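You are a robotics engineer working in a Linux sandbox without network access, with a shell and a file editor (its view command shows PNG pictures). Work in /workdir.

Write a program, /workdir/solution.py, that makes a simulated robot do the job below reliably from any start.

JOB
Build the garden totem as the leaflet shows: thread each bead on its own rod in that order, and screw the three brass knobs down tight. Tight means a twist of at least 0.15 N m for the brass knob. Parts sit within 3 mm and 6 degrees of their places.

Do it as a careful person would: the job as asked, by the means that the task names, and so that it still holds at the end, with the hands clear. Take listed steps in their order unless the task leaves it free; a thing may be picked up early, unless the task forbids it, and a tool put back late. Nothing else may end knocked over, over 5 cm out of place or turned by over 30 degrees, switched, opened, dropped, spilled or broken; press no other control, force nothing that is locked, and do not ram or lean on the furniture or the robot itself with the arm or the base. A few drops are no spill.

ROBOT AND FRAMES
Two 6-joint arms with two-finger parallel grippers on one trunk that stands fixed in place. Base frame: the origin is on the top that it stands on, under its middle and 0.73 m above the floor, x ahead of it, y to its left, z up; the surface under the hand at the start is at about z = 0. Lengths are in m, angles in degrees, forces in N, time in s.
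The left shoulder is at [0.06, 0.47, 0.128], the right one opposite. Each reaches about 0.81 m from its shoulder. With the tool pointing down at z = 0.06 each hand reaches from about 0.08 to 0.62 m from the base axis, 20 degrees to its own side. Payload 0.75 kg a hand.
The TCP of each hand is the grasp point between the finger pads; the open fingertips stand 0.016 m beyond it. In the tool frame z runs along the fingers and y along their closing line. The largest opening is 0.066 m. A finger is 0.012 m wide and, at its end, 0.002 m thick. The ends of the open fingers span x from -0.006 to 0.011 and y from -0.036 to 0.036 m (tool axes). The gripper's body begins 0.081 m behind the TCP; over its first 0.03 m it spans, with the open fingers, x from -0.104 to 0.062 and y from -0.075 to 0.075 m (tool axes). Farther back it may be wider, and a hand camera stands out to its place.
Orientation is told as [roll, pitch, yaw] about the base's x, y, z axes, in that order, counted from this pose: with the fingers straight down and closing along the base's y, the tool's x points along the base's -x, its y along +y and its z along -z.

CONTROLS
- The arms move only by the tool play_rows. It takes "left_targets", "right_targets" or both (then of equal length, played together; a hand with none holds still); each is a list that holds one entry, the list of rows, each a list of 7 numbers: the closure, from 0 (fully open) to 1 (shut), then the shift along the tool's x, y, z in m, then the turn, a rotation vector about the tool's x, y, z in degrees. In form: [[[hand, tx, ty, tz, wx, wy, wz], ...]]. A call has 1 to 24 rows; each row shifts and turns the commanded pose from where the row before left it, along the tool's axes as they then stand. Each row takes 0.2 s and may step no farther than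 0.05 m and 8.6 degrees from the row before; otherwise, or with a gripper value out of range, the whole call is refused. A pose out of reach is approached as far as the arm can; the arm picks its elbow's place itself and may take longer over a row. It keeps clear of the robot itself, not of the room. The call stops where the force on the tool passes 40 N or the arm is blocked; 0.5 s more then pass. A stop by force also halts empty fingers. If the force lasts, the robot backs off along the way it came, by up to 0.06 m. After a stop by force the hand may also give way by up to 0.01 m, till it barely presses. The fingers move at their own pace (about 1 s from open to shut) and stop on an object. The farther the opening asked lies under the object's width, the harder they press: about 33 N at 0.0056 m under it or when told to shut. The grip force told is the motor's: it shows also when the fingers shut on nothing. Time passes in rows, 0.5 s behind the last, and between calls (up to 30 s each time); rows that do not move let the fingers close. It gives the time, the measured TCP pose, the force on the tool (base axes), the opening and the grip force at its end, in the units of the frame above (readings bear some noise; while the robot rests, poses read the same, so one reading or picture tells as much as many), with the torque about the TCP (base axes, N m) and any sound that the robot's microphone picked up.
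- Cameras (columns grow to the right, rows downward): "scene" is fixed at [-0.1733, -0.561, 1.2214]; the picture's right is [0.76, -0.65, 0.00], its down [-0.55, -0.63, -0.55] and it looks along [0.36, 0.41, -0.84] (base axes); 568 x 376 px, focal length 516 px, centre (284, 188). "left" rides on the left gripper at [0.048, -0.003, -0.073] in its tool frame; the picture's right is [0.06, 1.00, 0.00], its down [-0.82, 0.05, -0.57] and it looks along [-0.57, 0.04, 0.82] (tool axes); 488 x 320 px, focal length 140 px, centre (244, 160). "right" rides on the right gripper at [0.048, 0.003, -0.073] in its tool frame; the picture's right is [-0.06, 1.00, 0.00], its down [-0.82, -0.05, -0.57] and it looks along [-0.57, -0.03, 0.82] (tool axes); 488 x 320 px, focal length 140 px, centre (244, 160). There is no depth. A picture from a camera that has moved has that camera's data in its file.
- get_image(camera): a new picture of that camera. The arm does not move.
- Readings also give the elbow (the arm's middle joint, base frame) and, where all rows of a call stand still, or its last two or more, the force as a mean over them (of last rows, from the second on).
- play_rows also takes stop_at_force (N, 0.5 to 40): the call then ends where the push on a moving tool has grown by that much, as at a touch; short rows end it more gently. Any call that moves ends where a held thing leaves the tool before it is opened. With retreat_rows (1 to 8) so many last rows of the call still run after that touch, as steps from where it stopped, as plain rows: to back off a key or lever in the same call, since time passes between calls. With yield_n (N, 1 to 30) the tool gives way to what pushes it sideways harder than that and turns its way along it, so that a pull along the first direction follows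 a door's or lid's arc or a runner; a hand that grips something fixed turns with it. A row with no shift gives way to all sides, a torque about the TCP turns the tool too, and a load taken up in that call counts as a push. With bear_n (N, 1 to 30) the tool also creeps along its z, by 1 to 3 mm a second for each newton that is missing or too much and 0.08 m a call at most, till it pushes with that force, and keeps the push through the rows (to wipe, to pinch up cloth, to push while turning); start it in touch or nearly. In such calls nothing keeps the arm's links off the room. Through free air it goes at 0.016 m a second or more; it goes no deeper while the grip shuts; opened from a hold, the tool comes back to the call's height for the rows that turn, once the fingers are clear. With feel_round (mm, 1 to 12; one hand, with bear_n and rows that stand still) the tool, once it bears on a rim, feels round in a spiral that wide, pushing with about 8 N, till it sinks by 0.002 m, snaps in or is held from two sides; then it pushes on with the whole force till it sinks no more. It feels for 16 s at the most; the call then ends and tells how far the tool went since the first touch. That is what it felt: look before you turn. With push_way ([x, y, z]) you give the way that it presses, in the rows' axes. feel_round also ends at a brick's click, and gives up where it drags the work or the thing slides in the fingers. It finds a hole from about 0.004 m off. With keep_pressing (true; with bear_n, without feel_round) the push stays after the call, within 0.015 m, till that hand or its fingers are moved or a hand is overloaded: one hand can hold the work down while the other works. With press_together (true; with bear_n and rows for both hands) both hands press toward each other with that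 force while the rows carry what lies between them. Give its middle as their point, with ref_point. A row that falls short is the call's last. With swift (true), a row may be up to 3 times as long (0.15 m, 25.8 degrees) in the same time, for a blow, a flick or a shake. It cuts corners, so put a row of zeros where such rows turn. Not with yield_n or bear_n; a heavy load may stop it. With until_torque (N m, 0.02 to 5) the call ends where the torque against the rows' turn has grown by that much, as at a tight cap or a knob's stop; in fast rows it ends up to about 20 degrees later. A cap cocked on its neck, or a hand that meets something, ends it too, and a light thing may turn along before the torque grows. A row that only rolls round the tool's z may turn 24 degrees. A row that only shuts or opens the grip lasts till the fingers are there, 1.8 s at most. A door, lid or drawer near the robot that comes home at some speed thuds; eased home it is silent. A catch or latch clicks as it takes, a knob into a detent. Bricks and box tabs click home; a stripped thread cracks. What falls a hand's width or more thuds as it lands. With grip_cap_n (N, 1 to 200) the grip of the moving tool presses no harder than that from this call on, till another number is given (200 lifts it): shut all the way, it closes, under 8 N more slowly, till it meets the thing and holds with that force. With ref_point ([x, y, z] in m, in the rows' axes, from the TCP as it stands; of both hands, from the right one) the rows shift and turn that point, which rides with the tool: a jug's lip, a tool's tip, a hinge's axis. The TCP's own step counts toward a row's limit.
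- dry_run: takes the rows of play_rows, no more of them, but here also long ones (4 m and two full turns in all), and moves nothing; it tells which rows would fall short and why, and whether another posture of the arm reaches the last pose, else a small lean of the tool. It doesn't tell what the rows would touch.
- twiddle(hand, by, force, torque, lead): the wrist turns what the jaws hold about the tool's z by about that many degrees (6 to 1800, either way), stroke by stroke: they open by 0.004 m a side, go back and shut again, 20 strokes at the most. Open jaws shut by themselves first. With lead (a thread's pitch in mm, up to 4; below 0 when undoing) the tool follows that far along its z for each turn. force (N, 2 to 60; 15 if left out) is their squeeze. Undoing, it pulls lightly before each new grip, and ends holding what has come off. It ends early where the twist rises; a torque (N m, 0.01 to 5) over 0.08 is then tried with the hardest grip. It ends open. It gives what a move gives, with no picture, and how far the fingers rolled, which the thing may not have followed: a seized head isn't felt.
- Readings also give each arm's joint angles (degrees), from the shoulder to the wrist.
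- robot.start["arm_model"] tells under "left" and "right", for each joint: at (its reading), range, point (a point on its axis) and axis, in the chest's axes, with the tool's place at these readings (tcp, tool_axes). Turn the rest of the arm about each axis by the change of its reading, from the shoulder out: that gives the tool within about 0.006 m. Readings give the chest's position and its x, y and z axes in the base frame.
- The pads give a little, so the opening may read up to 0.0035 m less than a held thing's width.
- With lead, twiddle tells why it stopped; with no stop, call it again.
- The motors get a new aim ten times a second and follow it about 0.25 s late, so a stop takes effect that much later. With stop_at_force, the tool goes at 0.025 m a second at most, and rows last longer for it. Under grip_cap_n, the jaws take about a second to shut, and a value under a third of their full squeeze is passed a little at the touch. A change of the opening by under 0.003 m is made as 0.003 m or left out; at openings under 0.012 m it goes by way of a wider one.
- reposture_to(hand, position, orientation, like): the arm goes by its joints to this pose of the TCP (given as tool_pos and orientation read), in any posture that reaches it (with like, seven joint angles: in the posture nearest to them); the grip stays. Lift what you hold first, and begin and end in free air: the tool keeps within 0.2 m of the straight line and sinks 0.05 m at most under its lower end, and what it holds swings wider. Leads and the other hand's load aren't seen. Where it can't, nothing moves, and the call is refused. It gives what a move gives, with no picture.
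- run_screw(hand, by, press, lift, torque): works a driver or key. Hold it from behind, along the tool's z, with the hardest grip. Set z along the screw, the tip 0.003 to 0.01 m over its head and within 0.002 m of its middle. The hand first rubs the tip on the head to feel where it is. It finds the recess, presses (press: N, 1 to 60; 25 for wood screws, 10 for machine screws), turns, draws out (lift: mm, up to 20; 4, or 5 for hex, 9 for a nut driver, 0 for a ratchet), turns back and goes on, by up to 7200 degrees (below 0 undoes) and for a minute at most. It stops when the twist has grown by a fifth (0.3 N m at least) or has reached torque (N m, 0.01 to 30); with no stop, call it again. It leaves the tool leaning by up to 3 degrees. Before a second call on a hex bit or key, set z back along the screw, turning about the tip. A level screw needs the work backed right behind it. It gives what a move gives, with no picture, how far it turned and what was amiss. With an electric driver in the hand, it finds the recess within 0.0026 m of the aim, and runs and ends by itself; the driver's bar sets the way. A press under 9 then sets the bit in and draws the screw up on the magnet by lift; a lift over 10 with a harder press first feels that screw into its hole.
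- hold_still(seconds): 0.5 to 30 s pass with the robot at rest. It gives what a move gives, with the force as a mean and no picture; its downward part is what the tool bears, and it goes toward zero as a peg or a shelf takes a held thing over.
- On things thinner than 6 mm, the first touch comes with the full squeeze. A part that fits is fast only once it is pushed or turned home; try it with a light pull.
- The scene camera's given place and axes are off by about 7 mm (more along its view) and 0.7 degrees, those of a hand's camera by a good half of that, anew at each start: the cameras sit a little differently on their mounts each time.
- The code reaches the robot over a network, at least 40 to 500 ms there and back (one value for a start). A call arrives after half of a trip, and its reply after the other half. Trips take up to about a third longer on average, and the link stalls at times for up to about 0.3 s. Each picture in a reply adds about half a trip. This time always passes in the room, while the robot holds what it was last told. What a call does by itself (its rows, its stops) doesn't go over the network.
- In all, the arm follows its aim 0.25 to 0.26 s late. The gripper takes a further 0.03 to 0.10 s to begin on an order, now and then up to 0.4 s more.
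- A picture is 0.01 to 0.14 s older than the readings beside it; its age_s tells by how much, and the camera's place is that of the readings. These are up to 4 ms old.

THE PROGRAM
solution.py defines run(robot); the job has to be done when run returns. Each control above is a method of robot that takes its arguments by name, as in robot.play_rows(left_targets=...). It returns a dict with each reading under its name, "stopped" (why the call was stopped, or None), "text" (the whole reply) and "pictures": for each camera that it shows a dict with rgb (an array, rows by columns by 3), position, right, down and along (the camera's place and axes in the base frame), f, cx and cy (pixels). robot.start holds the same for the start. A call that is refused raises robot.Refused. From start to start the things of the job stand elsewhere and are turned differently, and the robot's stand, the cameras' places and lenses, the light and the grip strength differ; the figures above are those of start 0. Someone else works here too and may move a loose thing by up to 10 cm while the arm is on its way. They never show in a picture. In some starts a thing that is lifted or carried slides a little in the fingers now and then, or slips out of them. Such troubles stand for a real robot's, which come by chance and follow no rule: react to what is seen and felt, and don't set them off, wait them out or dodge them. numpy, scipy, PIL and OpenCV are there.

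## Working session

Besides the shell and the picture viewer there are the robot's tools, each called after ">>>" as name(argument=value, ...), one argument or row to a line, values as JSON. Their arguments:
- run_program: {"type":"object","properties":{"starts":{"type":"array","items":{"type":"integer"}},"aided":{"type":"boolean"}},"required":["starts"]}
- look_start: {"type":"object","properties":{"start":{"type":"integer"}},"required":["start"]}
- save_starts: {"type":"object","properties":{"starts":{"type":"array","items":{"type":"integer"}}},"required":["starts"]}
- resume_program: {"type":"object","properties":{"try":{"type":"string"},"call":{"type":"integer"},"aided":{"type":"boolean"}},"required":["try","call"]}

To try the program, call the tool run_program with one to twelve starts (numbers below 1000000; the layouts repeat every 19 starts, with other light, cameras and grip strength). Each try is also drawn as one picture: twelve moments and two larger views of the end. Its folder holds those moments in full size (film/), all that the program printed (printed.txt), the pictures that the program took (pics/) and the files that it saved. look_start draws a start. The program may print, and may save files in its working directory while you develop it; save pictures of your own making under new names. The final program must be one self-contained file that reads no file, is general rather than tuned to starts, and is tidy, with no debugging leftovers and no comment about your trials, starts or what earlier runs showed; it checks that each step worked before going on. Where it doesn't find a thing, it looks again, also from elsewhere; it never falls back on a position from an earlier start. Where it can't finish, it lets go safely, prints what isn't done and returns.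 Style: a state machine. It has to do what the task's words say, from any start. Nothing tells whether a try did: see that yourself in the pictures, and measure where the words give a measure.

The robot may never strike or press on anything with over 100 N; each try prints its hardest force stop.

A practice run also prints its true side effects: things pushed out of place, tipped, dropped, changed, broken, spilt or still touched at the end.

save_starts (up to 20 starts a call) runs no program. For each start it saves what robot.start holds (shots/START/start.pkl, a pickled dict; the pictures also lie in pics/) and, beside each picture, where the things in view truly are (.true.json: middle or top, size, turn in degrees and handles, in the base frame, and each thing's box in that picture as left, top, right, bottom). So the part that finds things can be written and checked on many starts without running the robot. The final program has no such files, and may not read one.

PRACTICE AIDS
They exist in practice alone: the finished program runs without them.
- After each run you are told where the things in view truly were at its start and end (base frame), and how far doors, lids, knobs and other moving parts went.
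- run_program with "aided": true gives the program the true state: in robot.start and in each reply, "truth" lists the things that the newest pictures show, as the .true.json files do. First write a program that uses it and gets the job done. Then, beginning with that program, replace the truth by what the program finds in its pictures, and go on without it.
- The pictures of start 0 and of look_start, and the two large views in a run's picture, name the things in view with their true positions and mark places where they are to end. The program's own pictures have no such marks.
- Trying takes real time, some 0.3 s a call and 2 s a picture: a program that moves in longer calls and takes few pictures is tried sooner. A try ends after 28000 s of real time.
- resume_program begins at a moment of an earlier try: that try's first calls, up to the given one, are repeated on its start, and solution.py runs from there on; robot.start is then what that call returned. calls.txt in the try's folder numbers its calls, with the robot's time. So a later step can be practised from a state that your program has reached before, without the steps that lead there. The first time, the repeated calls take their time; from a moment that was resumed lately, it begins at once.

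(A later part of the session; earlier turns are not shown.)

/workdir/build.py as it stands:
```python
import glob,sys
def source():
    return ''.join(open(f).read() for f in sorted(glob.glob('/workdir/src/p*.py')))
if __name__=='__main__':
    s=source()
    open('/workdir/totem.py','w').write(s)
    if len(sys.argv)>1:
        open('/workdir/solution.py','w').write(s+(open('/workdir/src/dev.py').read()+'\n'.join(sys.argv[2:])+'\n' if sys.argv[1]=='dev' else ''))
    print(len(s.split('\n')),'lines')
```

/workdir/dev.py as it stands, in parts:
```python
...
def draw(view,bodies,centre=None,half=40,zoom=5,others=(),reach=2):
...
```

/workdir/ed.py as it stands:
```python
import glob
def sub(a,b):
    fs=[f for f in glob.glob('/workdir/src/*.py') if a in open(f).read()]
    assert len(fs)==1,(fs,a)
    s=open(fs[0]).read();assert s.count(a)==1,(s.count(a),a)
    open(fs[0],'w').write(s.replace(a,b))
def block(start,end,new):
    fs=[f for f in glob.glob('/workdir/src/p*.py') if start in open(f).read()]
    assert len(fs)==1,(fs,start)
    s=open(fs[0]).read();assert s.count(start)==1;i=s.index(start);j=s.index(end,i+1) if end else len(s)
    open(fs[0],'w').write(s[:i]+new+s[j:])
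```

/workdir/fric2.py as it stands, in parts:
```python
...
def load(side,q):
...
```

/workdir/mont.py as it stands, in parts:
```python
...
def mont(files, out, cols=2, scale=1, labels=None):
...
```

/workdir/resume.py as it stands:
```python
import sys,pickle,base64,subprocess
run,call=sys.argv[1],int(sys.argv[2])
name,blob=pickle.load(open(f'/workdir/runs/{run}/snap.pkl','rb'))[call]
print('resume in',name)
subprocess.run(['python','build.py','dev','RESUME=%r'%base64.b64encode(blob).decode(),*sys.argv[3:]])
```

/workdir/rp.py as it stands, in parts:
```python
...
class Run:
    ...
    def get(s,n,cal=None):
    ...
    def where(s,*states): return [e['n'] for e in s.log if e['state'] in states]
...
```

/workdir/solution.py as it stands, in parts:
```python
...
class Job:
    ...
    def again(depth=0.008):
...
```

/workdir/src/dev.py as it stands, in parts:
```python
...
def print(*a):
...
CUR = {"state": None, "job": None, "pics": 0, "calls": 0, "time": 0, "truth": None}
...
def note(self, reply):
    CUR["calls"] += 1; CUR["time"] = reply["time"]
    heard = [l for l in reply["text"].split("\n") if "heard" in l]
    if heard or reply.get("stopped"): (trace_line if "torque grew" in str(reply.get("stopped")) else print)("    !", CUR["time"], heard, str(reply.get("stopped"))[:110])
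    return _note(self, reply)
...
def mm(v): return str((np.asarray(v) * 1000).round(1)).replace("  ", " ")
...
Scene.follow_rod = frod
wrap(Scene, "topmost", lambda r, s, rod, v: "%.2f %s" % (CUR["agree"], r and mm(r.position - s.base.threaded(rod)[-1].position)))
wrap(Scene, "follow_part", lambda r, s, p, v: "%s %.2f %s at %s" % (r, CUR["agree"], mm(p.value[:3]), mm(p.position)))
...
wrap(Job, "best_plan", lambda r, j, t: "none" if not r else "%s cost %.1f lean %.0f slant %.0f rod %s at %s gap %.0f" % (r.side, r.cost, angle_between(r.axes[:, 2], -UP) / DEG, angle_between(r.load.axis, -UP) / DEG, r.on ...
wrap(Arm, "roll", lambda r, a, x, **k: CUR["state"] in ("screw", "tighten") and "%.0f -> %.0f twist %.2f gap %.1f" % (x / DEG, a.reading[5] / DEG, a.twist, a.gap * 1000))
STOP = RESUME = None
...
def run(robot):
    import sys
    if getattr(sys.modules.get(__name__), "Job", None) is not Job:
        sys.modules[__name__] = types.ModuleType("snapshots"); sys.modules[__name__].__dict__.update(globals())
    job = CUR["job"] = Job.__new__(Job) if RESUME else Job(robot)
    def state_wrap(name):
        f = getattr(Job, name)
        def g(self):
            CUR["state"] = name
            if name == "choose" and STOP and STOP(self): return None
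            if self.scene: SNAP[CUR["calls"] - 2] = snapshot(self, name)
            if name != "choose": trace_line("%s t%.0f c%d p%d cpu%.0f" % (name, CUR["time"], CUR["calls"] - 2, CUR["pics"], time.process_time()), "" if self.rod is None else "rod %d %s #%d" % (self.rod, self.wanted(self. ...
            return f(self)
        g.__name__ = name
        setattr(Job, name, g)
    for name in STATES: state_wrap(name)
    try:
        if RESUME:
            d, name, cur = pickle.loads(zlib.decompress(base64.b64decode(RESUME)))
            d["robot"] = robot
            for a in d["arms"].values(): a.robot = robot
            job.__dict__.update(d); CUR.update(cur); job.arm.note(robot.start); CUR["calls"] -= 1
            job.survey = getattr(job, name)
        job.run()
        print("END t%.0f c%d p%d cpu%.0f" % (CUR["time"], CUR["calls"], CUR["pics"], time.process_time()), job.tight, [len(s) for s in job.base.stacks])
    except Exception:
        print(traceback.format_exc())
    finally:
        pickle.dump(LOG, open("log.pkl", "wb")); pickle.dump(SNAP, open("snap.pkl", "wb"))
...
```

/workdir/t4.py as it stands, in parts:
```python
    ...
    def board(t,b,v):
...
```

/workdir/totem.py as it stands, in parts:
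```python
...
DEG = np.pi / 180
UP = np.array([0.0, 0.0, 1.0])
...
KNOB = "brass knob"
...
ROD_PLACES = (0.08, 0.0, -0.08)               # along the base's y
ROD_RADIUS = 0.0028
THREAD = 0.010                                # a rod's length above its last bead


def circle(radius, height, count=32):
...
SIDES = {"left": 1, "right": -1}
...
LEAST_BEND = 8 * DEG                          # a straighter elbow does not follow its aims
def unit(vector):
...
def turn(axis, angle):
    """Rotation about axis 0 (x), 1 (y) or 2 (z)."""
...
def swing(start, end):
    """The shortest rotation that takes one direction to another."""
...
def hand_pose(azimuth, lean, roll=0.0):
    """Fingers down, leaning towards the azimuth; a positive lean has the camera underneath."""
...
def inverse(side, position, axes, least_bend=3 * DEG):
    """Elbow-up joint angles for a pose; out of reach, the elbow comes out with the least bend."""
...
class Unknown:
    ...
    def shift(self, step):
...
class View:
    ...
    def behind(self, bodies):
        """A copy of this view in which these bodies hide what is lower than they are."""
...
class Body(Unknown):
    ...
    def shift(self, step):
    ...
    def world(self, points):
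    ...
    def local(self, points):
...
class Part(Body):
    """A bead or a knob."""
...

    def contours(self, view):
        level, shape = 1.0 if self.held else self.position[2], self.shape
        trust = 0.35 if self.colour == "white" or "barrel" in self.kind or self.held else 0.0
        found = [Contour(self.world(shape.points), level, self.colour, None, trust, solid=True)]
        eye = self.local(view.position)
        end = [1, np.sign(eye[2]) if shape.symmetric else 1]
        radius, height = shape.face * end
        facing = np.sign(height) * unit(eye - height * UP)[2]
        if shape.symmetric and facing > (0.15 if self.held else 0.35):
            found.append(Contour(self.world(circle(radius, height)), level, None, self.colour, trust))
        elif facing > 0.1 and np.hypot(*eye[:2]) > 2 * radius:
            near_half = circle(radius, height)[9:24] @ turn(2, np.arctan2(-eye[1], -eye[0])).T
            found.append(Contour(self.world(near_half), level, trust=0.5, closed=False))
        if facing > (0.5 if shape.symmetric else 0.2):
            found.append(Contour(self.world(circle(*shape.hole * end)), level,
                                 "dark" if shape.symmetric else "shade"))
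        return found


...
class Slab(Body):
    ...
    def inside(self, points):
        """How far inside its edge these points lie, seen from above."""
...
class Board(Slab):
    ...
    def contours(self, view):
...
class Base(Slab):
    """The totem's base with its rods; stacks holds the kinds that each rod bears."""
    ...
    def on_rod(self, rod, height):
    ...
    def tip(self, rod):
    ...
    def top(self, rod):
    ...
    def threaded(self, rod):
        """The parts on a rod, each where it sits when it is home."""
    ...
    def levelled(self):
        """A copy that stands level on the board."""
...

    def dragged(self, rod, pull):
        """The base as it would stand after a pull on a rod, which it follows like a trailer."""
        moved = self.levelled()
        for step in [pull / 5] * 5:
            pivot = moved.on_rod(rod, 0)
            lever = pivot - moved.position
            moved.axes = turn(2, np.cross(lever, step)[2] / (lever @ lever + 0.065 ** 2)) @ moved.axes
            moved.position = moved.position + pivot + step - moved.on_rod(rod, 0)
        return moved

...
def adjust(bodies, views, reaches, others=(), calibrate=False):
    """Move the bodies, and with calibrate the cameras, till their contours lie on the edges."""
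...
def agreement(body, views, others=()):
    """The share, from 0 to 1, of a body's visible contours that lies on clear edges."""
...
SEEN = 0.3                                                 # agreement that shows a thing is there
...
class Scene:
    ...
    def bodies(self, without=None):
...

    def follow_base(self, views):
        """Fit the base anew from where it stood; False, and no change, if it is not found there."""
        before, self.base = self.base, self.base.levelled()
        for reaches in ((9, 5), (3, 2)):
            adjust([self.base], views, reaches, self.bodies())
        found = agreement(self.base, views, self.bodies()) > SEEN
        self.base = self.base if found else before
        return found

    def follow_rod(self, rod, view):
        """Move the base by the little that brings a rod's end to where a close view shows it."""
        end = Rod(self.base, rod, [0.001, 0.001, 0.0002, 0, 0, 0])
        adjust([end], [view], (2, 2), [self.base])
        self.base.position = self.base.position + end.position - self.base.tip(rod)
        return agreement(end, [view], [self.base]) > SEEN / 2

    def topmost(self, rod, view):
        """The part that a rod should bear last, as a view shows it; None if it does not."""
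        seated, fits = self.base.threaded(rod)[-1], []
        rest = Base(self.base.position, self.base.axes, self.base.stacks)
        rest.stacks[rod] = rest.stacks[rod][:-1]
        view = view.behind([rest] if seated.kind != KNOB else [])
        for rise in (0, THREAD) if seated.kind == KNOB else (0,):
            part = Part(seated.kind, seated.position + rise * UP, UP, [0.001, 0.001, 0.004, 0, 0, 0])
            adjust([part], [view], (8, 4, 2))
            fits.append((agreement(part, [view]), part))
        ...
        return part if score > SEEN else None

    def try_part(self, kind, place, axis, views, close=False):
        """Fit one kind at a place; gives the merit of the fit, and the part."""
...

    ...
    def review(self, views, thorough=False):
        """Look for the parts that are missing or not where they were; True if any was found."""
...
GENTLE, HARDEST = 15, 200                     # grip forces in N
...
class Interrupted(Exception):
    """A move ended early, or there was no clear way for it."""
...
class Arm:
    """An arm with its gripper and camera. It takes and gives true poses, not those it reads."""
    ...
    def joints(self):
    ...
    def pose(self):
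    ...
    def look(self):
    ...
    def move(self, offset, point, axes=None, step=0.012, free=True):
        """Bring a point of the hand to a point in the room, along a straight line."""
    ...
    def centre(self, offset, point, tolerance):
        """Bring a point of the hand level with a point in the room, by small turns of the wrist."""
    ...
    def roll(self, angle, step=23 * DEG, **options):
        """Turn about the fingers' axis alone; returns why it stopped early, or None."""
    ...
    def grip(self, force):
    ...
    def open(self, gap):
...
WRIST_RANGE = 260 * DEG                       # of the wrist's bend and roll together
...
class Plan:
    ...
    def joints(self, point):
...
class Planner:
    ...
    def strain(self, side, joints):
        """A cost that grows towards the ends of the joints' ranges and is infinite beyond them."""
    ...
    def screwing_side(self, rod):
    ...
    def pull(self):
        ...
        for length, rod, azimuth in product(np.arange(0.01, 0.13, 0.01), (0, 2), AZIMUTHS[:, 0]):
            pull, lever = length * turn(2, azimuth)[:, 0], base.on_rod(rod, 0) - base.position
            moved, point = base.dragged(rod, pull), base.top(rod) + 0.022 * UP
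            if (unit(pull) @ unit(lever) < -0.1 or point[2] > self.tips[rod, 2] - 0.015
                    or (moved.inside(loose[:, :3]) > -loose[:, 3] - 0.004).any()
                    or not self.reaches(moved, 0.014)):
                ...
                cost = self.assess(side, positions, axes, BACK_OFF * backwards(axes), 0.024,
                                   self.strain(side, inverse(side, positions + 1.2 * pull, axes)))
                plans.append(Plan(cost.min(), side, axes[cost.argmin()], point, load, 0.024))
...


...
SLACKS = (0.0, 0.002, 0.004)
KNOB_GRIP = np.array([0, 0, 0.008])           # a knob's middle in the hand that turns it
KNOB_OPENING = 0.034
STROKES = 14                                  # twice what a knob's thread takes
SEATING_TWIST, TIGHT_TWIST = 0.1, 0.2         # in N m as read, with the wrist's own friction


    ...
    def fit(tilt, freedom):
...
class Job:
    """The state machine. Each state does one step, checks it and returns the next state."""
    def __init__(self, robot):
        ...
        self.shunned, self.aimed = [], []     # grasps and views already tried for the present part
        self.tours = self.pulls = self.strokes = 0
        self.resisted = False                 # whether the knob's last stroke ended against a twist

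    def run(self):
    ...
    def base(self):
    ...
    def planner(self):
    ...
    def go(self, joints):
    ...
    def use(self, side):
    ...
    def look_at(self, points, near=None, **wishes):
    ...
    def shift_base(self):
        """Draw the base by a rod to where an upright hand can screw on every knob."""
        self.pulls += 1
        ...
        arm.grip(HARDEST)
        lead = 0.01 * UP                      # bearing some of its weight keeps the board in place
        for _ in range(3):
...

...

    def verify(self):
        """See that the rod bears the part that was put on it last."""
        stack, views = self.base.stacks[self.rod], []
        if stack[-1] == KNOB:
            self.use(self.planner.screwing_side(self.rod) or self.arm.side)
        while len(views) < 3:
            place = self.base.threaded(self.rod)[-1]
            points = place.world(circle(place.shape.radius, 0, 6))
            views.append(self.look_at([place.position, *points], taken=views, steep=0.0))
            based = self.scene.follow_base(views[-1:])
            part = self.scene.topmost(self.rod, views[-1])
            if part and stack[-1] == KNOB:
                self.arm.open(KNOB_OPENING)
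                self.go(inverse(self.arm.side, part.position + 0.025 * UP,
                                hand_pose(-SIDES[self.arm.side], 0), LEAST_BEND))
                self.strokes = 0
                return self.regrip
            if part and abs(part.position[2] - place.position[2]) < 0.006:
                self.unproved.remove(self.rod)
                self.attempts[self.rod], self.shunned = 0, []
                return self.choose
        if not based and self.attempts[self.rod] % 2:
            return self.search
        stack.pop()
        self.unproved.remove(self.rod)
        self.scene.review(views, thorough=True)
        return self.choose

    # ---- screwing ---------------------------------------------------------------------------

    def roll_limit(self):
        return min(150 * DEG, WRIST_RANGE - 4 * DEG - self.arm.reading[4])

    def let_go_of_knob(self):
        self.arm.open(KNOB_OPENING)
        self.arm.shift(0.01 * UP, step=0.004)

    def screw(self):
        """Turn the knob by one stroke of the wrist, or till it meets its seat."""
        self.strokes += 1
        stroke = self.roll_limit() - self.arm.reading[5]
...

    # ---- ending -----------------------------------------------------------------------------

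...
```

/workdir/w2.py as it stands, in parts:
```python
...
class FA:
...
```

View /workdir/v/m.png

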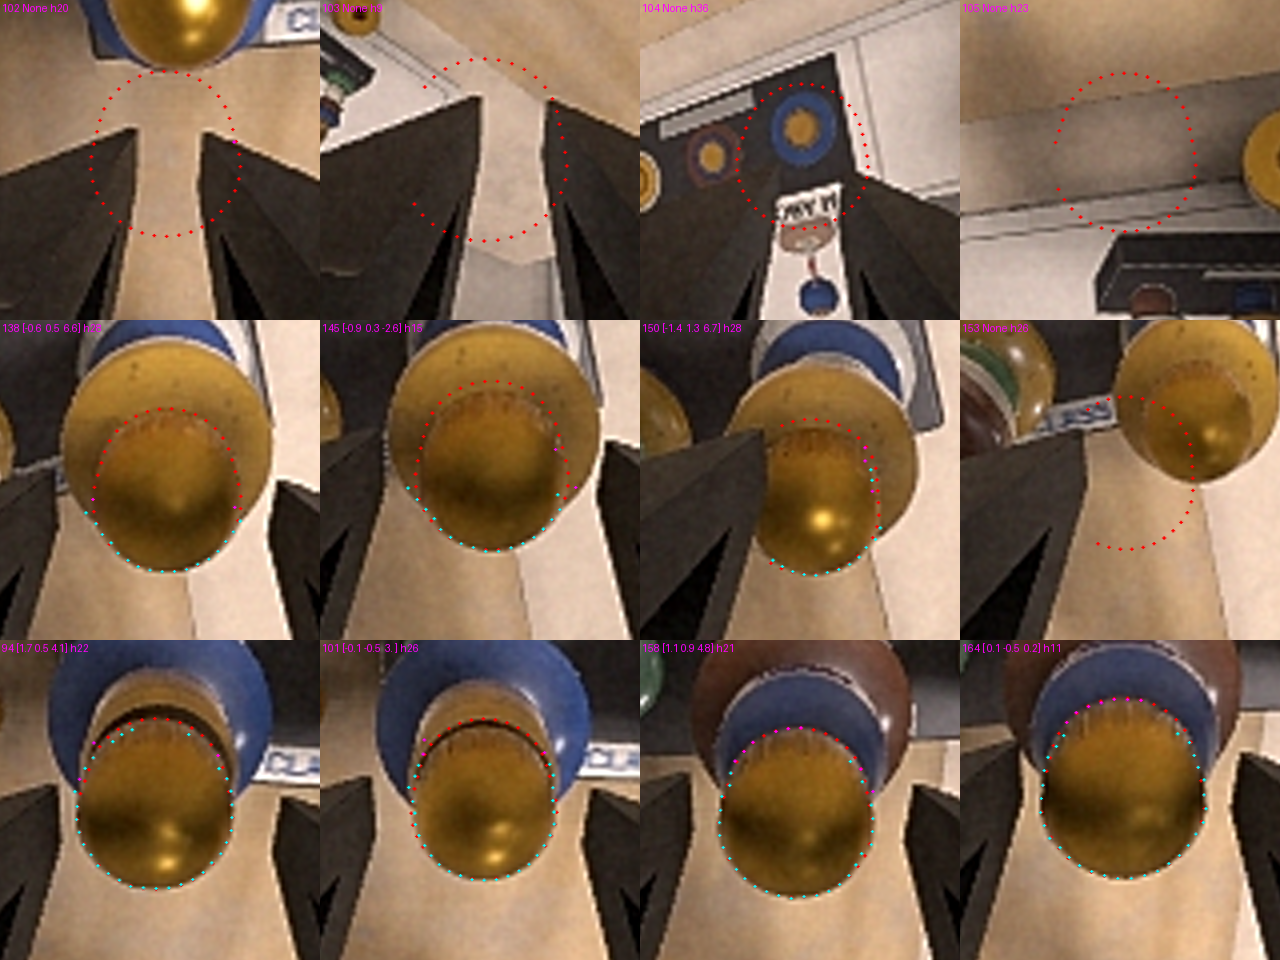

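```bash
cd /workdir && sed -n 1,12p runs/027_start7/trace.txt; grep -n -B12 -A12 "does not go on" runs/027_start7/trace.txt | cut -c1-130; grep -A14 "^examine t12[23]" runs/027_start7/trace.txt | cut -c1-130| head -24; cat > w5.py <<'E'
from rp import *
from w2 import FA
R=Run('027_start7');v,S=R.get(136);print([(p.kind,p.position,p.tilt) for p in S.loose],S.leaflet.position,S.board.position,S.base.position)
print([S.leaflet.local(p.position) for p in S.loose])
mont([draw(R.get(n)[0],S.loose,zoom=1.3) for n in (135,136,167,168)],'v/m.png',2)
E
python w5.py
```

```text
survey t0 c0 p0 cpu1 
shift_base t85 c48 p20 cpu21 
     follow_base True 0.52 [ 0.6 -0. -1.2] [ 0.1 -0.3 -0.4]
     move [-0.2 0.1 -1.2]
     move [-20.4 -6.4 -11.8]
     move [-21.8 -9.6 -11.6]
     move [ 0.  0.2 -1.8]
     move [ 1.  0.5 -2.8]
survey t147 c63 p21 cpu21 
approach t226 c109 p41 cpu31 rod 0 green disc #1
     best_plan left cost 1.1 lean 0 slant 0 rod False at [337. 348. 21.] gap 66
     follow_part True 0.86 [-0. -0.2 0.8] at [336.9 347.8 21.8]
292-inspect t720 c331 p86 cpu43 rod 2 green barrel #1
293-     fit_load 0.38 [ 4.1 -0.  2.8] tilt -0 (was [3.6 0. 4.4] -0) gap 29.3
294-     best_plan right cost 0.4 lean 1 slant 0 rod True at [203.1 24.6 123.6] gap 39
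295-aim t720 c332 p87 cpu44 rod 2 green barrel #1
296-     fit_load 0.31 [ 3.7 -0.  3.4] tilt -0 (was [ 4.1 -0.  2.8] -0) gap 29.3
297-     follow_base True 0.58 [-0.2 0.3 0.4] [-0.1 -0.6  0.2]
298-     follow_rod True 0.28 [-0.6 -0.5 -0. ] tip [201.8 23.9 167.7]
299-     best_plan right cost 0.2 lean 1 slant 0 rod True at [202.2 23.8 124.9] gap 39
300-thread t725 c334 p88 cpu44 rod 2 green barrel #1
301-     move [-1.2 -1.5 -0.5]
302-     centre [-0.  0.1 -1.6]
303-     move [ 1. -0.6 9.4]
304:thread: the part does not go on the rod
305-recover t734 c339 p88 cpu44 rod 2 green barrel #1
306-inspect t736 c340 p88 cpu44 rod 2 green barrel #2
307-     fit_load 0.35 [3.9 0. 3.3] tilt -0 (was [ 3.7 -0.  3.4] -0) gap 29.3
308-     best_plan right cost 0.2 lean 1 slant 0 rod True at [202.2 23.8 124.9] gap 39
309-aim t736 c341 p89 cpu44 rod 2 green barrel #2
310-     fit_load 0.31 [ 4. -0.  3.1] tilt -0 (was [3.9 0. 3.3] -0) gap 29.3
311-     follow_base True 0.46 [0.1 0.1 0.9] [-0.  -0.2  0.1]
312-     follow_rod True 0.36 [ 0.1 -0.3 -0. ] tip [202.9 23.5 168.7]
313-     best_plan right cost 0.2 lean 0 slant 0 rod True at [203.  23.4 140.9] gap 39
314-thread t740 c343 p90 cpu44 rod 2 green barrel #2
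315-     move [-1.3 -1. -1.3]
316-     centre [ 0. -0.7 0.3]
examine t1233 c613 p134 cpu57 rod 2 brass knob #1
     recognise True 0.77 [469.3 29.6 21.6] tilt 0
approach t1244 c619 p136 cpu58 rod 2 brass knob #1
     best_plan none
approach: there is no way to grasp the part
recover t1244 c619 p136 cpu58 rod 2 brass knob #1
examine t1248 c621 p136 cpu58 rod 2 brass knob #2
     recognise True 0.74 [469.5 29.9 21.7] tilt 0
approach t1258 c627 p138 cpu59 rod 2 brass knob #2
     best_plan none
approach: there is no way to grasp the part
recover t1258 c627 p138 cpu59 rod 2 brass knob #2
examine t1261 c629 p138 cpu59 rod 2 brass knob #3
     recognise True 0.75 [469.4 29.6 21.6] tilt 0
approach t1270 c635 p140 cpu60 rod 2 brass knob #3
[('brass knob', array([0.4675, 0.0312, 0.0232]), np.float64(0.4119332197928165)), ('brass knob', array([ 0.4789, -0.1891,  0.0142]), np.float64(0.9439111277632494))] [0.4943 0.0012 0.0029] [0.3353 0.0145 0.012 ] [0.2827 0.0247 0.042 ]
[array([0.006 , 0.0303, 0.0327]), array([ 0.0024, -0.1901,  0.021 ])]
```

View /workdir/runs/027_start7/film.png

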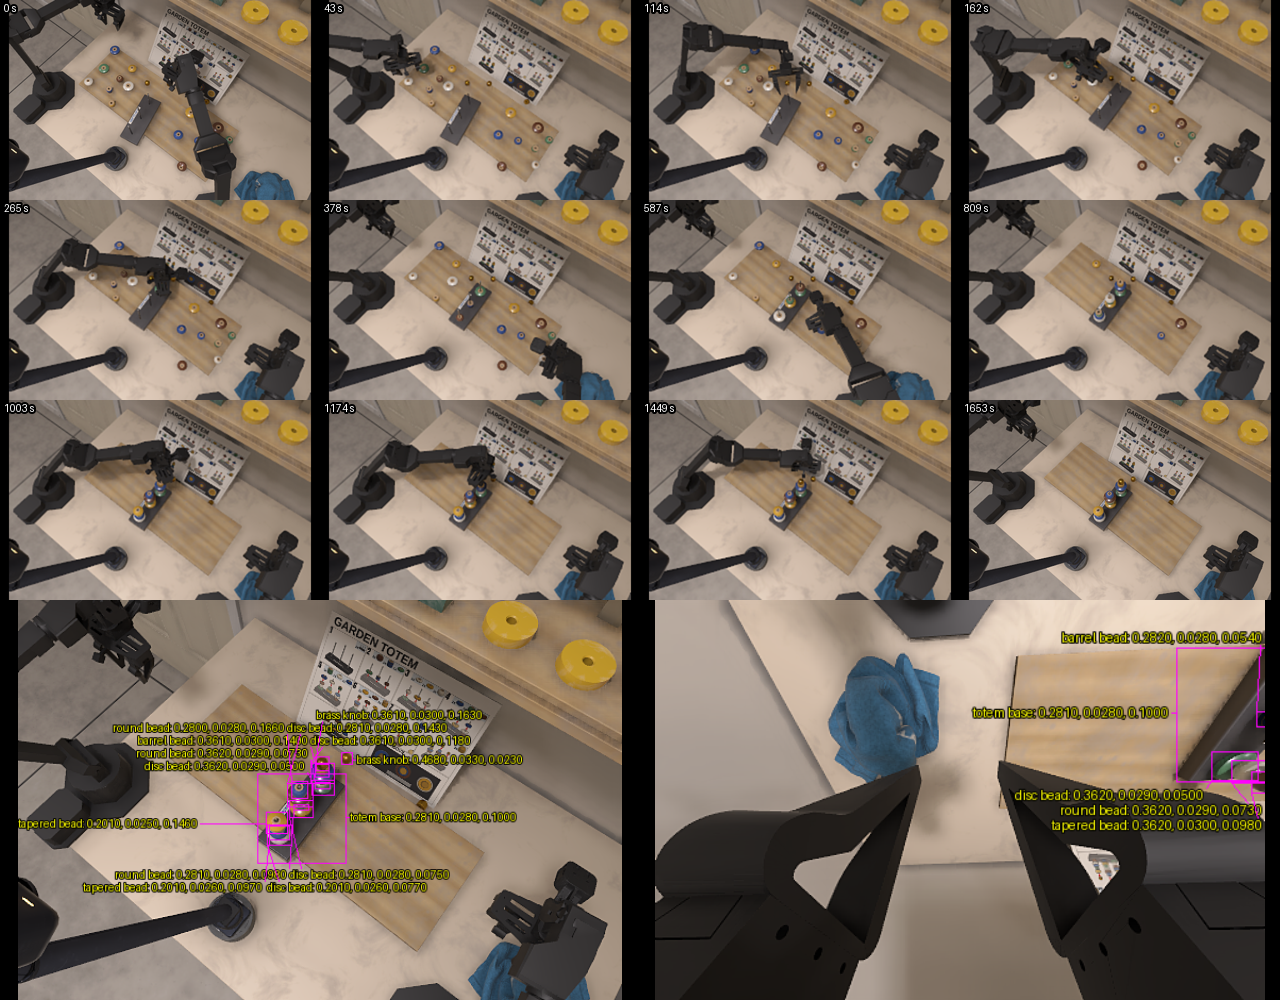

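```bash
cd /workdir && cat > x2.txt <<'E'
_n2 = Arm.note
def n2(self, reply):
    CUR["f"] = reply[f"{self.side}_wrist_force"]; return _n2(self, reply)
Arm.note = n2
def truth(arm):
    r = arm.robot.get_image(camera=arm.side)
    return [(t["name"][:5], mm(t["centre"])) for t in r["truth"]][:3]
def shift_base(self):
    plan, rod, pull = self.planner.pull()
    self.use(plan.side)
    arm, before = self.arm, self.base.top(rod)
    self.go(plan.joints(plan.point + plan.way_out))
    arm.open(plan.gap)
    self.scene.follow_base([arm.look()])
    point = plan.point + self.base.top(rod) - before
    arm.move(plan.load.position, point, plan.axes, step=0.008, free=False)
    print(plan.side, (arm.joints / DEG).round(), "free", CUR["f"], pull)
    arm.grip(HARDEST)
    print(truth(arm))
    for z in (0.01, 0.02, 0.03):
        arm.move(plan.load.position, point + z * UP, plan.axes, step=0.004, free=False)
        print("lift", z, mm(arm.point(plan.load.position) - point), CUR["f"])
    for x in (0.3, 0.6, 0.9, 1.15):
        arm.move(plan.load.position, point + z * UP + x * pull, plan.axes, step=0.004, free=False)
        print("pull", x, mm(arm.point(plan.load.position) - point), CUR["f"], truth(arm))
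    arm.move(plan.load.position, arm.point(plan.load.position) * [1, 1, 0] + point[2] * UP, plan.axes, step=0.003, free=False)
    arm.open(plan.gap)
    arm.shift(plan.way_out, free=False)
Job.shift_base = shift_base
E
python resume.py 027_start7 48 "$(cat x2.txt)"
```

```text
1965 lines
resume in shift_base
```

>>> resume_program(
  try="027_start7",
  call=48,
  aided=true,
)

```text
start 7: the program ran to its end; ended at 132 s after 22 calls; force stops 0; side effects: none; picture: runs/030_start7/film.png
truly, at the start (base frame, m): totem base middle [0.204, 0.024, 0.1], turned -170.0 degrees; disc bead middle [0.3, 0.349, 0.021], turned 90.0 degrees; round bead middle [0.242, -0.358, 0.026], turned 109.0 degrees; tapered bead middle [0.149, -0.247, 0.018], turned -171.0 degrees; disc bead middle [0.418, 0.38, 0.021], turned -131.0 degrees; barrel bead middle [0.18, 0.185, 0.025], turned 60.0 degrees; barrel bead middle [0.228, 0.244, 0.025], turned -18.0 degrees; disc bead middle [0.374, -0.138, 0.021], turned 124.0 degrees; round bead middle [0.37, -0.348, 0.026], turned -155.0 degrees; tapered bead middle [0.198, 0.356, 0.024], turned -79.0 degrees; disc bead middle [0.39, -0.279, 0.021], turned 89.0 degrees; round bead middle [0.282, -0.24, 0.026], turned 116.0 degrees; round bead middle [0.303, 0.242, 0.026], turned -177.0 degrees; disc bead middle [0.3, 0.185, 0.021], turned 90.0 degrees; tapered bead middle [0.251, -0.154, 0.024], turned 44.0 degrees; barrel bead middle [0.3, -0.319, 0.025], turned 90.0 degrees
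truly, at the end (base frame, m): totem base middle [0.28, 0.035, 0.1], turned -179.0 degrees; disc bead middle [0.328, 0.354, 0.021], turned 90.0 degrees; round bead middle [0.267, -0.353, 0.026], turned 109.0 degrees; tapered bead middle [0.157, -0.246, 0.012], turned -169.0 degrees; disc bead middle [0.447, 0.385, 0.021], turned -131.0 degrees; barrel bead middle [0.209, 0.189, 0.025], turned 60.0 degrees; barrel bead middle [0.257, 0.248, 0.025], turned -18.0 degrees; disc bead middle [0.402, -0.134, 0.021], turned 123.0 degrees; round bead middle [0.395, -0.344, 0.026], turned -155.0 degrees; tapered bead middle [0.226, 0.36, 0.024], turned -79.0 degrees; disc bead middle [0.416, -0.275, 0.021], turned 89.0 degrees; round bead middle [0.309, -0.235, 0.026], turned 115.0 degrees; round bead middle [0.332, 0.247, 0.026], turned -177.0 degrees; disc bead middle [0.329, 0.19, 0.021], turned 90.0 degrees; tapered bead middle [0.279, -0.149, 0.024], turned 43.0 degrees; barrel bead middle [0.326, -0.314, 0.025], turned 89.0 degrees
t100 p21 left [-44.  32.  89. -54.  71. 115.] free [1.1, -0.4, 0.8] [0.1 0.  0. ]
t101 p21 [('totem', '[204. 24. 100.]'), ('disc ', '[300. 349. 21.]'), ('round', '[ 242. -358.  26.]')]
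t103 p21 lift 0.01 [-1.2 2.9 -0.4] [-2.7, -1.3, -9.6]
t106 p21 lift 0.02 [-1.4 3.  3.4] [-1.1, -2.2, -11.8]
t110 p21 lift 0.03 [-2.3 2.5 12.6] [-2.1, -1.4, -13.4]
t113 p21 pull 0.3 [19.1 -1.5 21. ] [-6.9, 3.1, -8.6] [('totem', '[218. 28. 110.]'), ('disc ', '[300. 349. 21.]'), ('round', '[ 242. -358.  26.]')]
t117 p21 pull 0.6 [38.  0.2 14.2] [-13.7, 2.7, -11.5] [('totem', '[239. 33. 108.]'), ('disc ', '[300. 349. 21.]'), ('round', '[ 242. -358.  26.]')]
t121 p21 pull 0.9 [55.1 -4.6 13.3] [-16.9, 3.2, -12.7] [('totem', '[256. 31. 108.]'), ('disc ', '[313. 351. 21.]'), ('round', '[ 254. -355.  26.]')]
t126 p21 pull 1.15 [73.3 -5.9 11.6] [-19.3, 3.6, -11.9] [('totem', '[275. 32. 106.]'), ('disc ', '[328. 354. 21.]'), ('round', '[ 267. -353.  26.]')]
t132 p21 END t132 c67 p21 cpu1 set() [0, 0, 0]
```

```bash
cd /workdir && cat > e1.py <<'E'
from ed import *
block('''        lead = 0.01 * UP  ''','''        arm.open(plan.gap)
        arm.shift(plan.way_out, free=False)
        self.go(station''','''        lead = 0.012 * UP                     # the soft arm has to aim beyond where it is to be
        for share in (0, 0, 0, 0.3, 0.6, 1, 1):
            goal = point + share * pull + 0.005 * UP
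            arm.move(plan.load.position, goal + lead, plan.axes, step=0.004, free=False)
            lead = np.clip(lead + goal - arm.point(plan.load.position), -0.03, 0.03)
        pull = (arm.point(plan.load.position) - point) * [1, 1, 0]
        arm.move(plan.load.position, point + pull, plan.axes, step=0.002, free=False)
        self.scene.base = self.base.dragged(rod, pull)
''')
sub('''"""Draw the base by a rod to where an upright hand can screw on every knob."""''','''"""Lift one end of the base a little, and take it to where each knob can be screwed on."""''')
block('''    def dragged(self, rod, pull):''','''    def contours(self, view):
        top = Contour''','''    def far_feet(self, rod):
        return self.world(np.array([[0.035, -0.1, 0], [-0.035, -0.1, 0]]) * np.sign(ROD_PLACES[rod]))

    def dragged(self, rod, pull):
        """The base as it stands after an end rod was carried along; it follows like a trailer."""
        moved = self.levelled()
        for step in [pull / 5] * 5:
            hitch = moved.on_rod(rod, 0)
            lever = hitch - moved.far_feet(rod).mean(0)
            moved.axes = turn(2, np.cross(lever, step)[2] / (lever @ lever)) @ moved.axes
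            moved.position = moved.position + hitch + step - moved.on_rod(rod, 0)
        return moved

''')
sub('''            pull, lever = length * turn(2, azimuth)[:, 0], base.on_rod(rod, 0) - base.position
            moved, point = base.dragged(rod, pull), base.top(rod) + 0.022 * UP
            if (unit(pull) @ unit(lever) < -0.1 or point[2] > self.tips[rod, 2] - 0.015
''','''            pull = length * turn(2, azimuth)[:, 0]
            moved, point = base.dragged(rod, pull), base.top(rod) + 0.022 * UP
            sliding = np.r_[base.far_feet(rod), moved.far_feet(rod)]
            if (self.scene.board.inside(sliding).min() < 0.004 or point[2] > self.tips[rod, 2] - 0.015
''')
sub('''self.strain(side, inverse(side, positions + 1.2 * pull, axes)))''','''self.strain(side, inverse(side, positions + 1.2 * pull + 0.03 * UP, axes)))''')
block('''    def follow_base(self, views):''','''    def follow_rod(''','''    def follow_base(self, views):
        """Fit the base anew near where it stood; False, and no change, if it is not found there."""
        fits, others = [], self.bodies(without=self.base)
        for x, y, yaw in [(0, 0, 0), *product((-0.007, 0.007), (-0.007, 0.007), (-0.07, 0.07))]:
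            base = self.base.levelled()
            base.shift(np.array([x, y, 0, 0, 0, yaw]))
            for reaches in ((9, 5), (3, 2)):
                adjust([base], views, reaches, [base, *others])
            fits.append((agreement(base, views, [base, *others]), base))
            if fits[-1][0] > 1.5 * SEEN:
                break
        score, base = max(fits, key=lambda fit: fit[0])
        self.base = base if score > SEEN else self.base
        return score > SEEN

''')
block('''    def topmost(self, rod, view):''','''    def try_part(''','''    def topmost(self, rod, view, rise=0.0, doubt=0.004):
        """The part that a rod should bear last, about so far above its seat, as a view shows it."""
        seated = self.base.threaded(rod)[-1]
        rest = Base(self.base.position, self.base.axes, self.base.stacks)
        rest.stacks[rod] = rest.stacks[rod][:-1]
        view = view.behind([rest] if seated.kind != KNOB else [])
        part = Part(seated.kind, seated.position + rise * UP, UP, [0.001, 0.001, doubt, 0, 0, 0])
        adjust([part], [view], (8, 4, 2))
        near = np.linalg.norm(part.position - seated.position - rise * UP) < 0.008
        return part if near and agreement(part, [view]) > 0.8 * SEEN else None

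''')
sub('''THREAD = 0.010                                # a rod's length above its last bead
''','''THREAD = 0.010                                # a rod's length above its last bead
TRAVEL, PITCH = 0.0065, 0.001                 # how far a knob screws down in all, and in a turn
''')
sub('''KNOB_GRIP = np.array([0, 0, 0.008])           # a knob's middle in the hand that turns it
KNOB_OPENING = 0.034
STROKES = 14                                  # twice what a knob's thread takes
SEATING_TWIST, TIGHT_TWIST = 0.1, 0.2         # in N m as read, with the wrist's own friction
''','''KNOB_GRIP = np.array([0, 0, 0.009])           # a seated knob's middle in the hand that turns it
KNOB_OPENING = 0.034
STROKES = 16                                  # twice what a knob's thread takes
SEATING_TWIST, TIGHT_TWIST = 0.1, 0.165       # in N m beyond the wrist's own friction
''')
sub('''        self.resisted = False                 # whether the knob's last stroke ended against a twist
''','''        self.rise, self.seated = 0.0, False   # how high the knob at work is, and if it has stopped
        self.idle_twists = {side: [0.03] for side in SIDES}
''')
sub('''        self.strokes = 0
        return self.screw if load.kind == KNOB else self.release
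''','''        self.strokes, self.rise = 0, TRAVEL
        return self.screw if load.kind == KNOB else self.release
''')
block('''    def verify(self):''','''    # ---- ending''','''    def verify(self):
        """See that the rod bears the part that was put on it last."""
        stack, views = self.base.stacks[self.rod], []
        knob = stack[-1] == KNOB
        self.use(knob and self.planner.screwing_side(self.rod) or self.arm.side)
        while len(views) < 3:
            seat = self.base.threaded(self.rod)[-1]
            points = seat.world(circle(seat.shape.radius, 0, 6))
            views.append(self.look_at([seat.position, *points], taken=views, steep=0.0))
            if not self.scene.follow_base(views[-1:]):
                continue
            part = self.scene.topmost(self.rod, views[-1], knob * TRAVEL / 2)
            rise = part and part.position[2] - self.base.threaded(self.rod)[-1].position[2]
            if part and knob:
                self.arm.open(KNOB_OPENING)
                self.go(inverse(self.arm.side, part.position + 0.025 * UP,
                                hand_pose(-SIDES[self.arm.side], 0), LEAST_BEND))
                self.strokes, self.rise, self.seated = 0, np.clip(rise, 0, TRAVEL), False
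                return self.regrip
            if part and abs(rise) < 0.006:
                self.unproved.remove(self.rod)
                self.attempts[self.rod], self.shunned = 0, []
                return self.choose
        if not self.scene.follow_base(views):
            return self.search
        stack.pop()
        self.unproved.remove(self.rod)
        self.scene.review(views, thorough=True)
        return self.choose

    # ---- screwing ---------------------------------------------------------------------------

    def roll_limit(self):
        return min(150 * DEG, WRIST_RANGE - 4 * DEG - self.arm.reading[4])

    def screw(self):
        """Turn the knob by one stroke of the wrist, or till it meets its seat."""
        arm = self.arm
        if self.rise >= TRAVEL:               # pressed lightly and turned back, it finds the thread
            arm.shift(-0.003 * UP, step=0.002, free=False)
            arm.roll(-self.roll_limit() - arm.reading[5])
        start = arm.reading[5]
        stopped = arm.roll(self.roll_limit() - start, 13 * DEG, until_torque=SEATING_TWIST)
        self.idle_twists[arm.side] += [] if stopped else [arm.twist]
        self.rise = max(self.rise - PITCH * (arm.reading[5] - start) / (2 * np.pi), 0.0)
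        self.seated = stopped and self.rise < TRAVEL / 2
        arm.open(KNOB_OPENING)
        return self.regrip

    def regrip(self):
        """Turn the open hand back, see where the knob has got to, and take it again."""
        arm = self.arm
        self.strokes += 1
        if self.strokes > STROKES:
            raise Interrupted("the knob does not get tight")
        start = -self.roll_limit() + (self.strokes % 4 * 55 * DEG if self.seated else 0)
        arm.roll(start - arm.reading[5])
        knob = self.scene.topmost(self.rod, arm.look(), self.rise, 0.0002)
        if not knob:
            raise Interrupted("the knob does not show on its rod")
        astray = (knob.position - self.base.tip(self.rod)) * [1, 1, 0]
        self.base.position = self.base.position + astray
        seat, axes = self.base.threaded(self.rod)[-1].position, arm.pose[1]
        for _ in range(3):
            miss = seat - arm.point(KNOB_GRIP)
            if np.linalg.norm(miss) < 0.0028:
                break
            if miss[2] > -0.005:
                arm.shift((0.008 + miss[2]) * UP, step=0.003)
            arm.move(KNOB_GRIP, seat, swing(axes[:, 2], -UP) @ axes, step=0.003)
        arm.centre(KNOB_GRIP, seat, 0.0007)
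        arm.grip(HARDEST)
        if abs(arm.gap + 0.001 - 2 * knob.shape.radius) > 0.0015:
            raise Interrupted("the knob is not in the hand as it should be")
        return self.tighten if self.seated else self.screw

    def tighten(self):
        """Twist the seated knob till the fingers creep on it, and measure the twist that it bears."""
        arm, twists = self.arm, []
        for _ in range(7):
            arm.roll(3 * DEG)
            twists.append(arm.twist - np.median(self.idle_twists[arm.side]))
        arm.open(KNOB_OPENING)
        twist = np.convolve(twists, np.ones(3) / 3, "valid").max()
        if twist < TIGHT_TWIST:
            self.seated = twist > SEATING_TWIST / 2
            return self.regrip
        self.tight.add(self.rod)
        self.unproved.remove(self.rod)
        self.shunned = []
        arm.shift(0.025 * UP)
        return self.choose

''')
sub('''lambda r, s, rod, v: "%.2f %s"''','''lambda r, s, rod, v, *a: "%.2f %s"''')
sub('''lambda r, a, x, **k: CUR["state"] in ("screw", "tighten")''','''lambda r, a, x, *o, **k: CUR["state"] in ("screw", "tighten")''')
sub('''CUR["calls"] += 1; CUR["time"] = reply["time"]
''','''CUR["calls"] += 1; CUR["time"] = reply["time"]; CUR["gf"] = max(CUR.get("gf", 0), reply[self.side + "_gripper_force"])
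''')
sub('''job.tight, [len(s) for s in job.base.stacks])''','''job.tight, [len(s) for s in job.base.stacks], "grip", CUR["gf"])''')
E
python e1.py; python build.py dev; python w2.py | grep PULL
cat > w4.py <<'E'
from rp import *
for name in ('027_start1','027_start7'):
    R=Run(name);o=[]
    for n in R.where('regrip'):
        v,S=R.get(n);rod=v.entry['rod'];seat=S.base.threaded(rod)[-1];o=[]
        for rise in (0,0.003,0.006):
            k=S.topmost(rod,v,rise,0.0002);o.append(k and '%.2f %s'%(agreement(k,[v]),((k.position-seat.position)[:2]*1000).round(1)))
        print(n,rod,o)
E
python w4.py | awk 'NR%2==0'
```

```text
1989 lines
1 [275.  19.] -87 [('left', 9), ('left', 33), ('left', 12)] PULL right r2 [-0.005  0.019] l35 centre moves [-5. 11.  2.] turn -6
3 [311.  12.] 0 [('left', 57), ('left', 9), ('right', 57)] PULL left r0 [0.005 0.009] l35 centre moves [3. 9. 1.] turn -2
5 [275.  22.] -95 [('left', 6), ('left', 39), ('left', 24)] PULL left r2 [-0.01   0.017] l35 centre moves [-11.  10.   3.] turn -5
7 [205.  23.] -80 [('left', 57), ('left', 15), (None, -1)] PULL right r2 [0.08 0.  ] l43 centre moves [78.  7.  2.] turn 5
10 [319.  15.] 0 [('left', 57), ('left', 9), ('right', 57)] PULL left r0 [0.005 0.009] l35 centre moves [3. 9. 1.] turn -2
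11 [216.  21.] 132 [(None, -1), ('left', 24), ('left', 57)] PULL right r0 [0.03 0.  ] l35 centre moves [23.  7.  1.] turn 7
15 [256. -37.] -123 [('right', 57), ('right', 57), ('right', 3)] PULL left r2 [0.01 0.  ] l50 centre moves [ 9. -2.  2.] turn -2
16 [310.  12.] 0 [('left', 57), ('left', 9), ('right', 57)] PULL left r0 [0.007 0.007] l35 centre moves [4. 7. 1.] turn -2
95 0 ['0.34 [-0.4  4.2]', '0.52 [0.1 1.6]', '0.51 [ 0.4 -1.1]']
97 0 ['0.61 [-0.5  5.4]', '0.60 [-0.2  3.1]', '0.56 [0.1 1.1]']
99 0 ['0.59 [-0.3  2.6]', '0.57 [0.  0.5]', '0.48 [ 0.3 -1.4]']
101 0 ['0.54 [-0.4  1.4]', '0.56 [-0.  -0.4]', '0.47 [ 0.2 -2.4]']
103 0 ['0.41 [0.2 1. ]', '0.45 [ 0.3 -0.3]', '0.47 [ 0.5 -1.7]']
106 0 ['0.59 [0.  0.1]', '0.59 [ 0.  -1.3]', '0.55 [ 0.1 -2.8]']
109 0 ['0.57 [0.2 0.3]', '0.56 [ 0.4 -1.6]', '0.45 [ 0.6 -3.5]']
112 0 ['0.52 [ 0.7 -0.5]', '0.58 [ 1.1 -2.3]', '0.52 [ 1.2 -4.2]']
115 0 ['0.58 [ 0.7 -1. ]', '0.55 [ 0.8 -2.9]', '0.44 [ 0.9 -4.8]']
127 2 ['0.42 [0.3 4.9]', '0.44 [0.  3.1]', '0.45 [-0.3  1.1]']
129 2 ['0.39 [0.6 3.5]', '0.43 [0.4 1.6]', '0.42 [-0.  -0.3]']
131 2 ['0.40 [0.1 2.5]', '0.40 [-0.1  0.6]', '0.39 [-0.4 -1.3]']
133 2 ['0.42 [-0.5  2.2]', '0.39 [-0.9  0.2]', '0.33 [-1.3 -1.7]']
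135 2 [None, '0.32 [-1.3  3.4]', '0.31 [-1.7  1.6]']
158 1 ['0.59 [1.5 3.9]', '0.63 [1.3 2.1]', '0.64 [1.  0.1]']
160 1 ['0.62 [0.1 1.7]', '0.69 [ 0.  -0.1]', '0.58 [-0.1 -1.7]']
162 1 ['0.63 [0.  1.4]', '0.62 [ 0.1 -0.6]', '0.44 [ 0.2 -2.7]']
164 1 ['0.68 [ 0.1 -0.4]', '0.52 [ 0.2 -2.4]', '0.35 [ 0.5 -4.6]']
167 1 ['0.64 [ 0.2 -0.2]', '0.50 [ 0.1 -2. ]', '0.27 [ 0.1 -3.5]']
119 0 ['0.64 [-0.5  1.2]', '0.63 [-0.3 -0.8]', '0.55 [-0.1 -2.7]']
121 0 ['0.57 [-0.6  2.2]', '0.57 [-0.2  0.1]', '0.47 [ 0.1 -1.9]']
123 0 ['0.53 [-0.5  2.2]', '0.47 [-0.2 -0.2]', '0.45 [-0.2 -2.5]']
125 0 ['0.56 [ 0.  -0.8]', '0.51 [ 0.5 -2.9]', '0.46 [ 0.7 -4.9]']
127 0 ['0.56 [ 0.1 -0.2]', '0.53 [ 0.1 -2.2]', '0.38 [ 0.6 -4.3]']
130 0 ['0.55 [ 0.6 -0.5]', '0.52 [ 1.  -2.5]', '0.42 [ 0.9 -4.5]']
134 0 ['0.58 [-0. -1.]', '0.48 [ 0.1 -3. ]', '0.37 [ 0.4 -5.1]']
```

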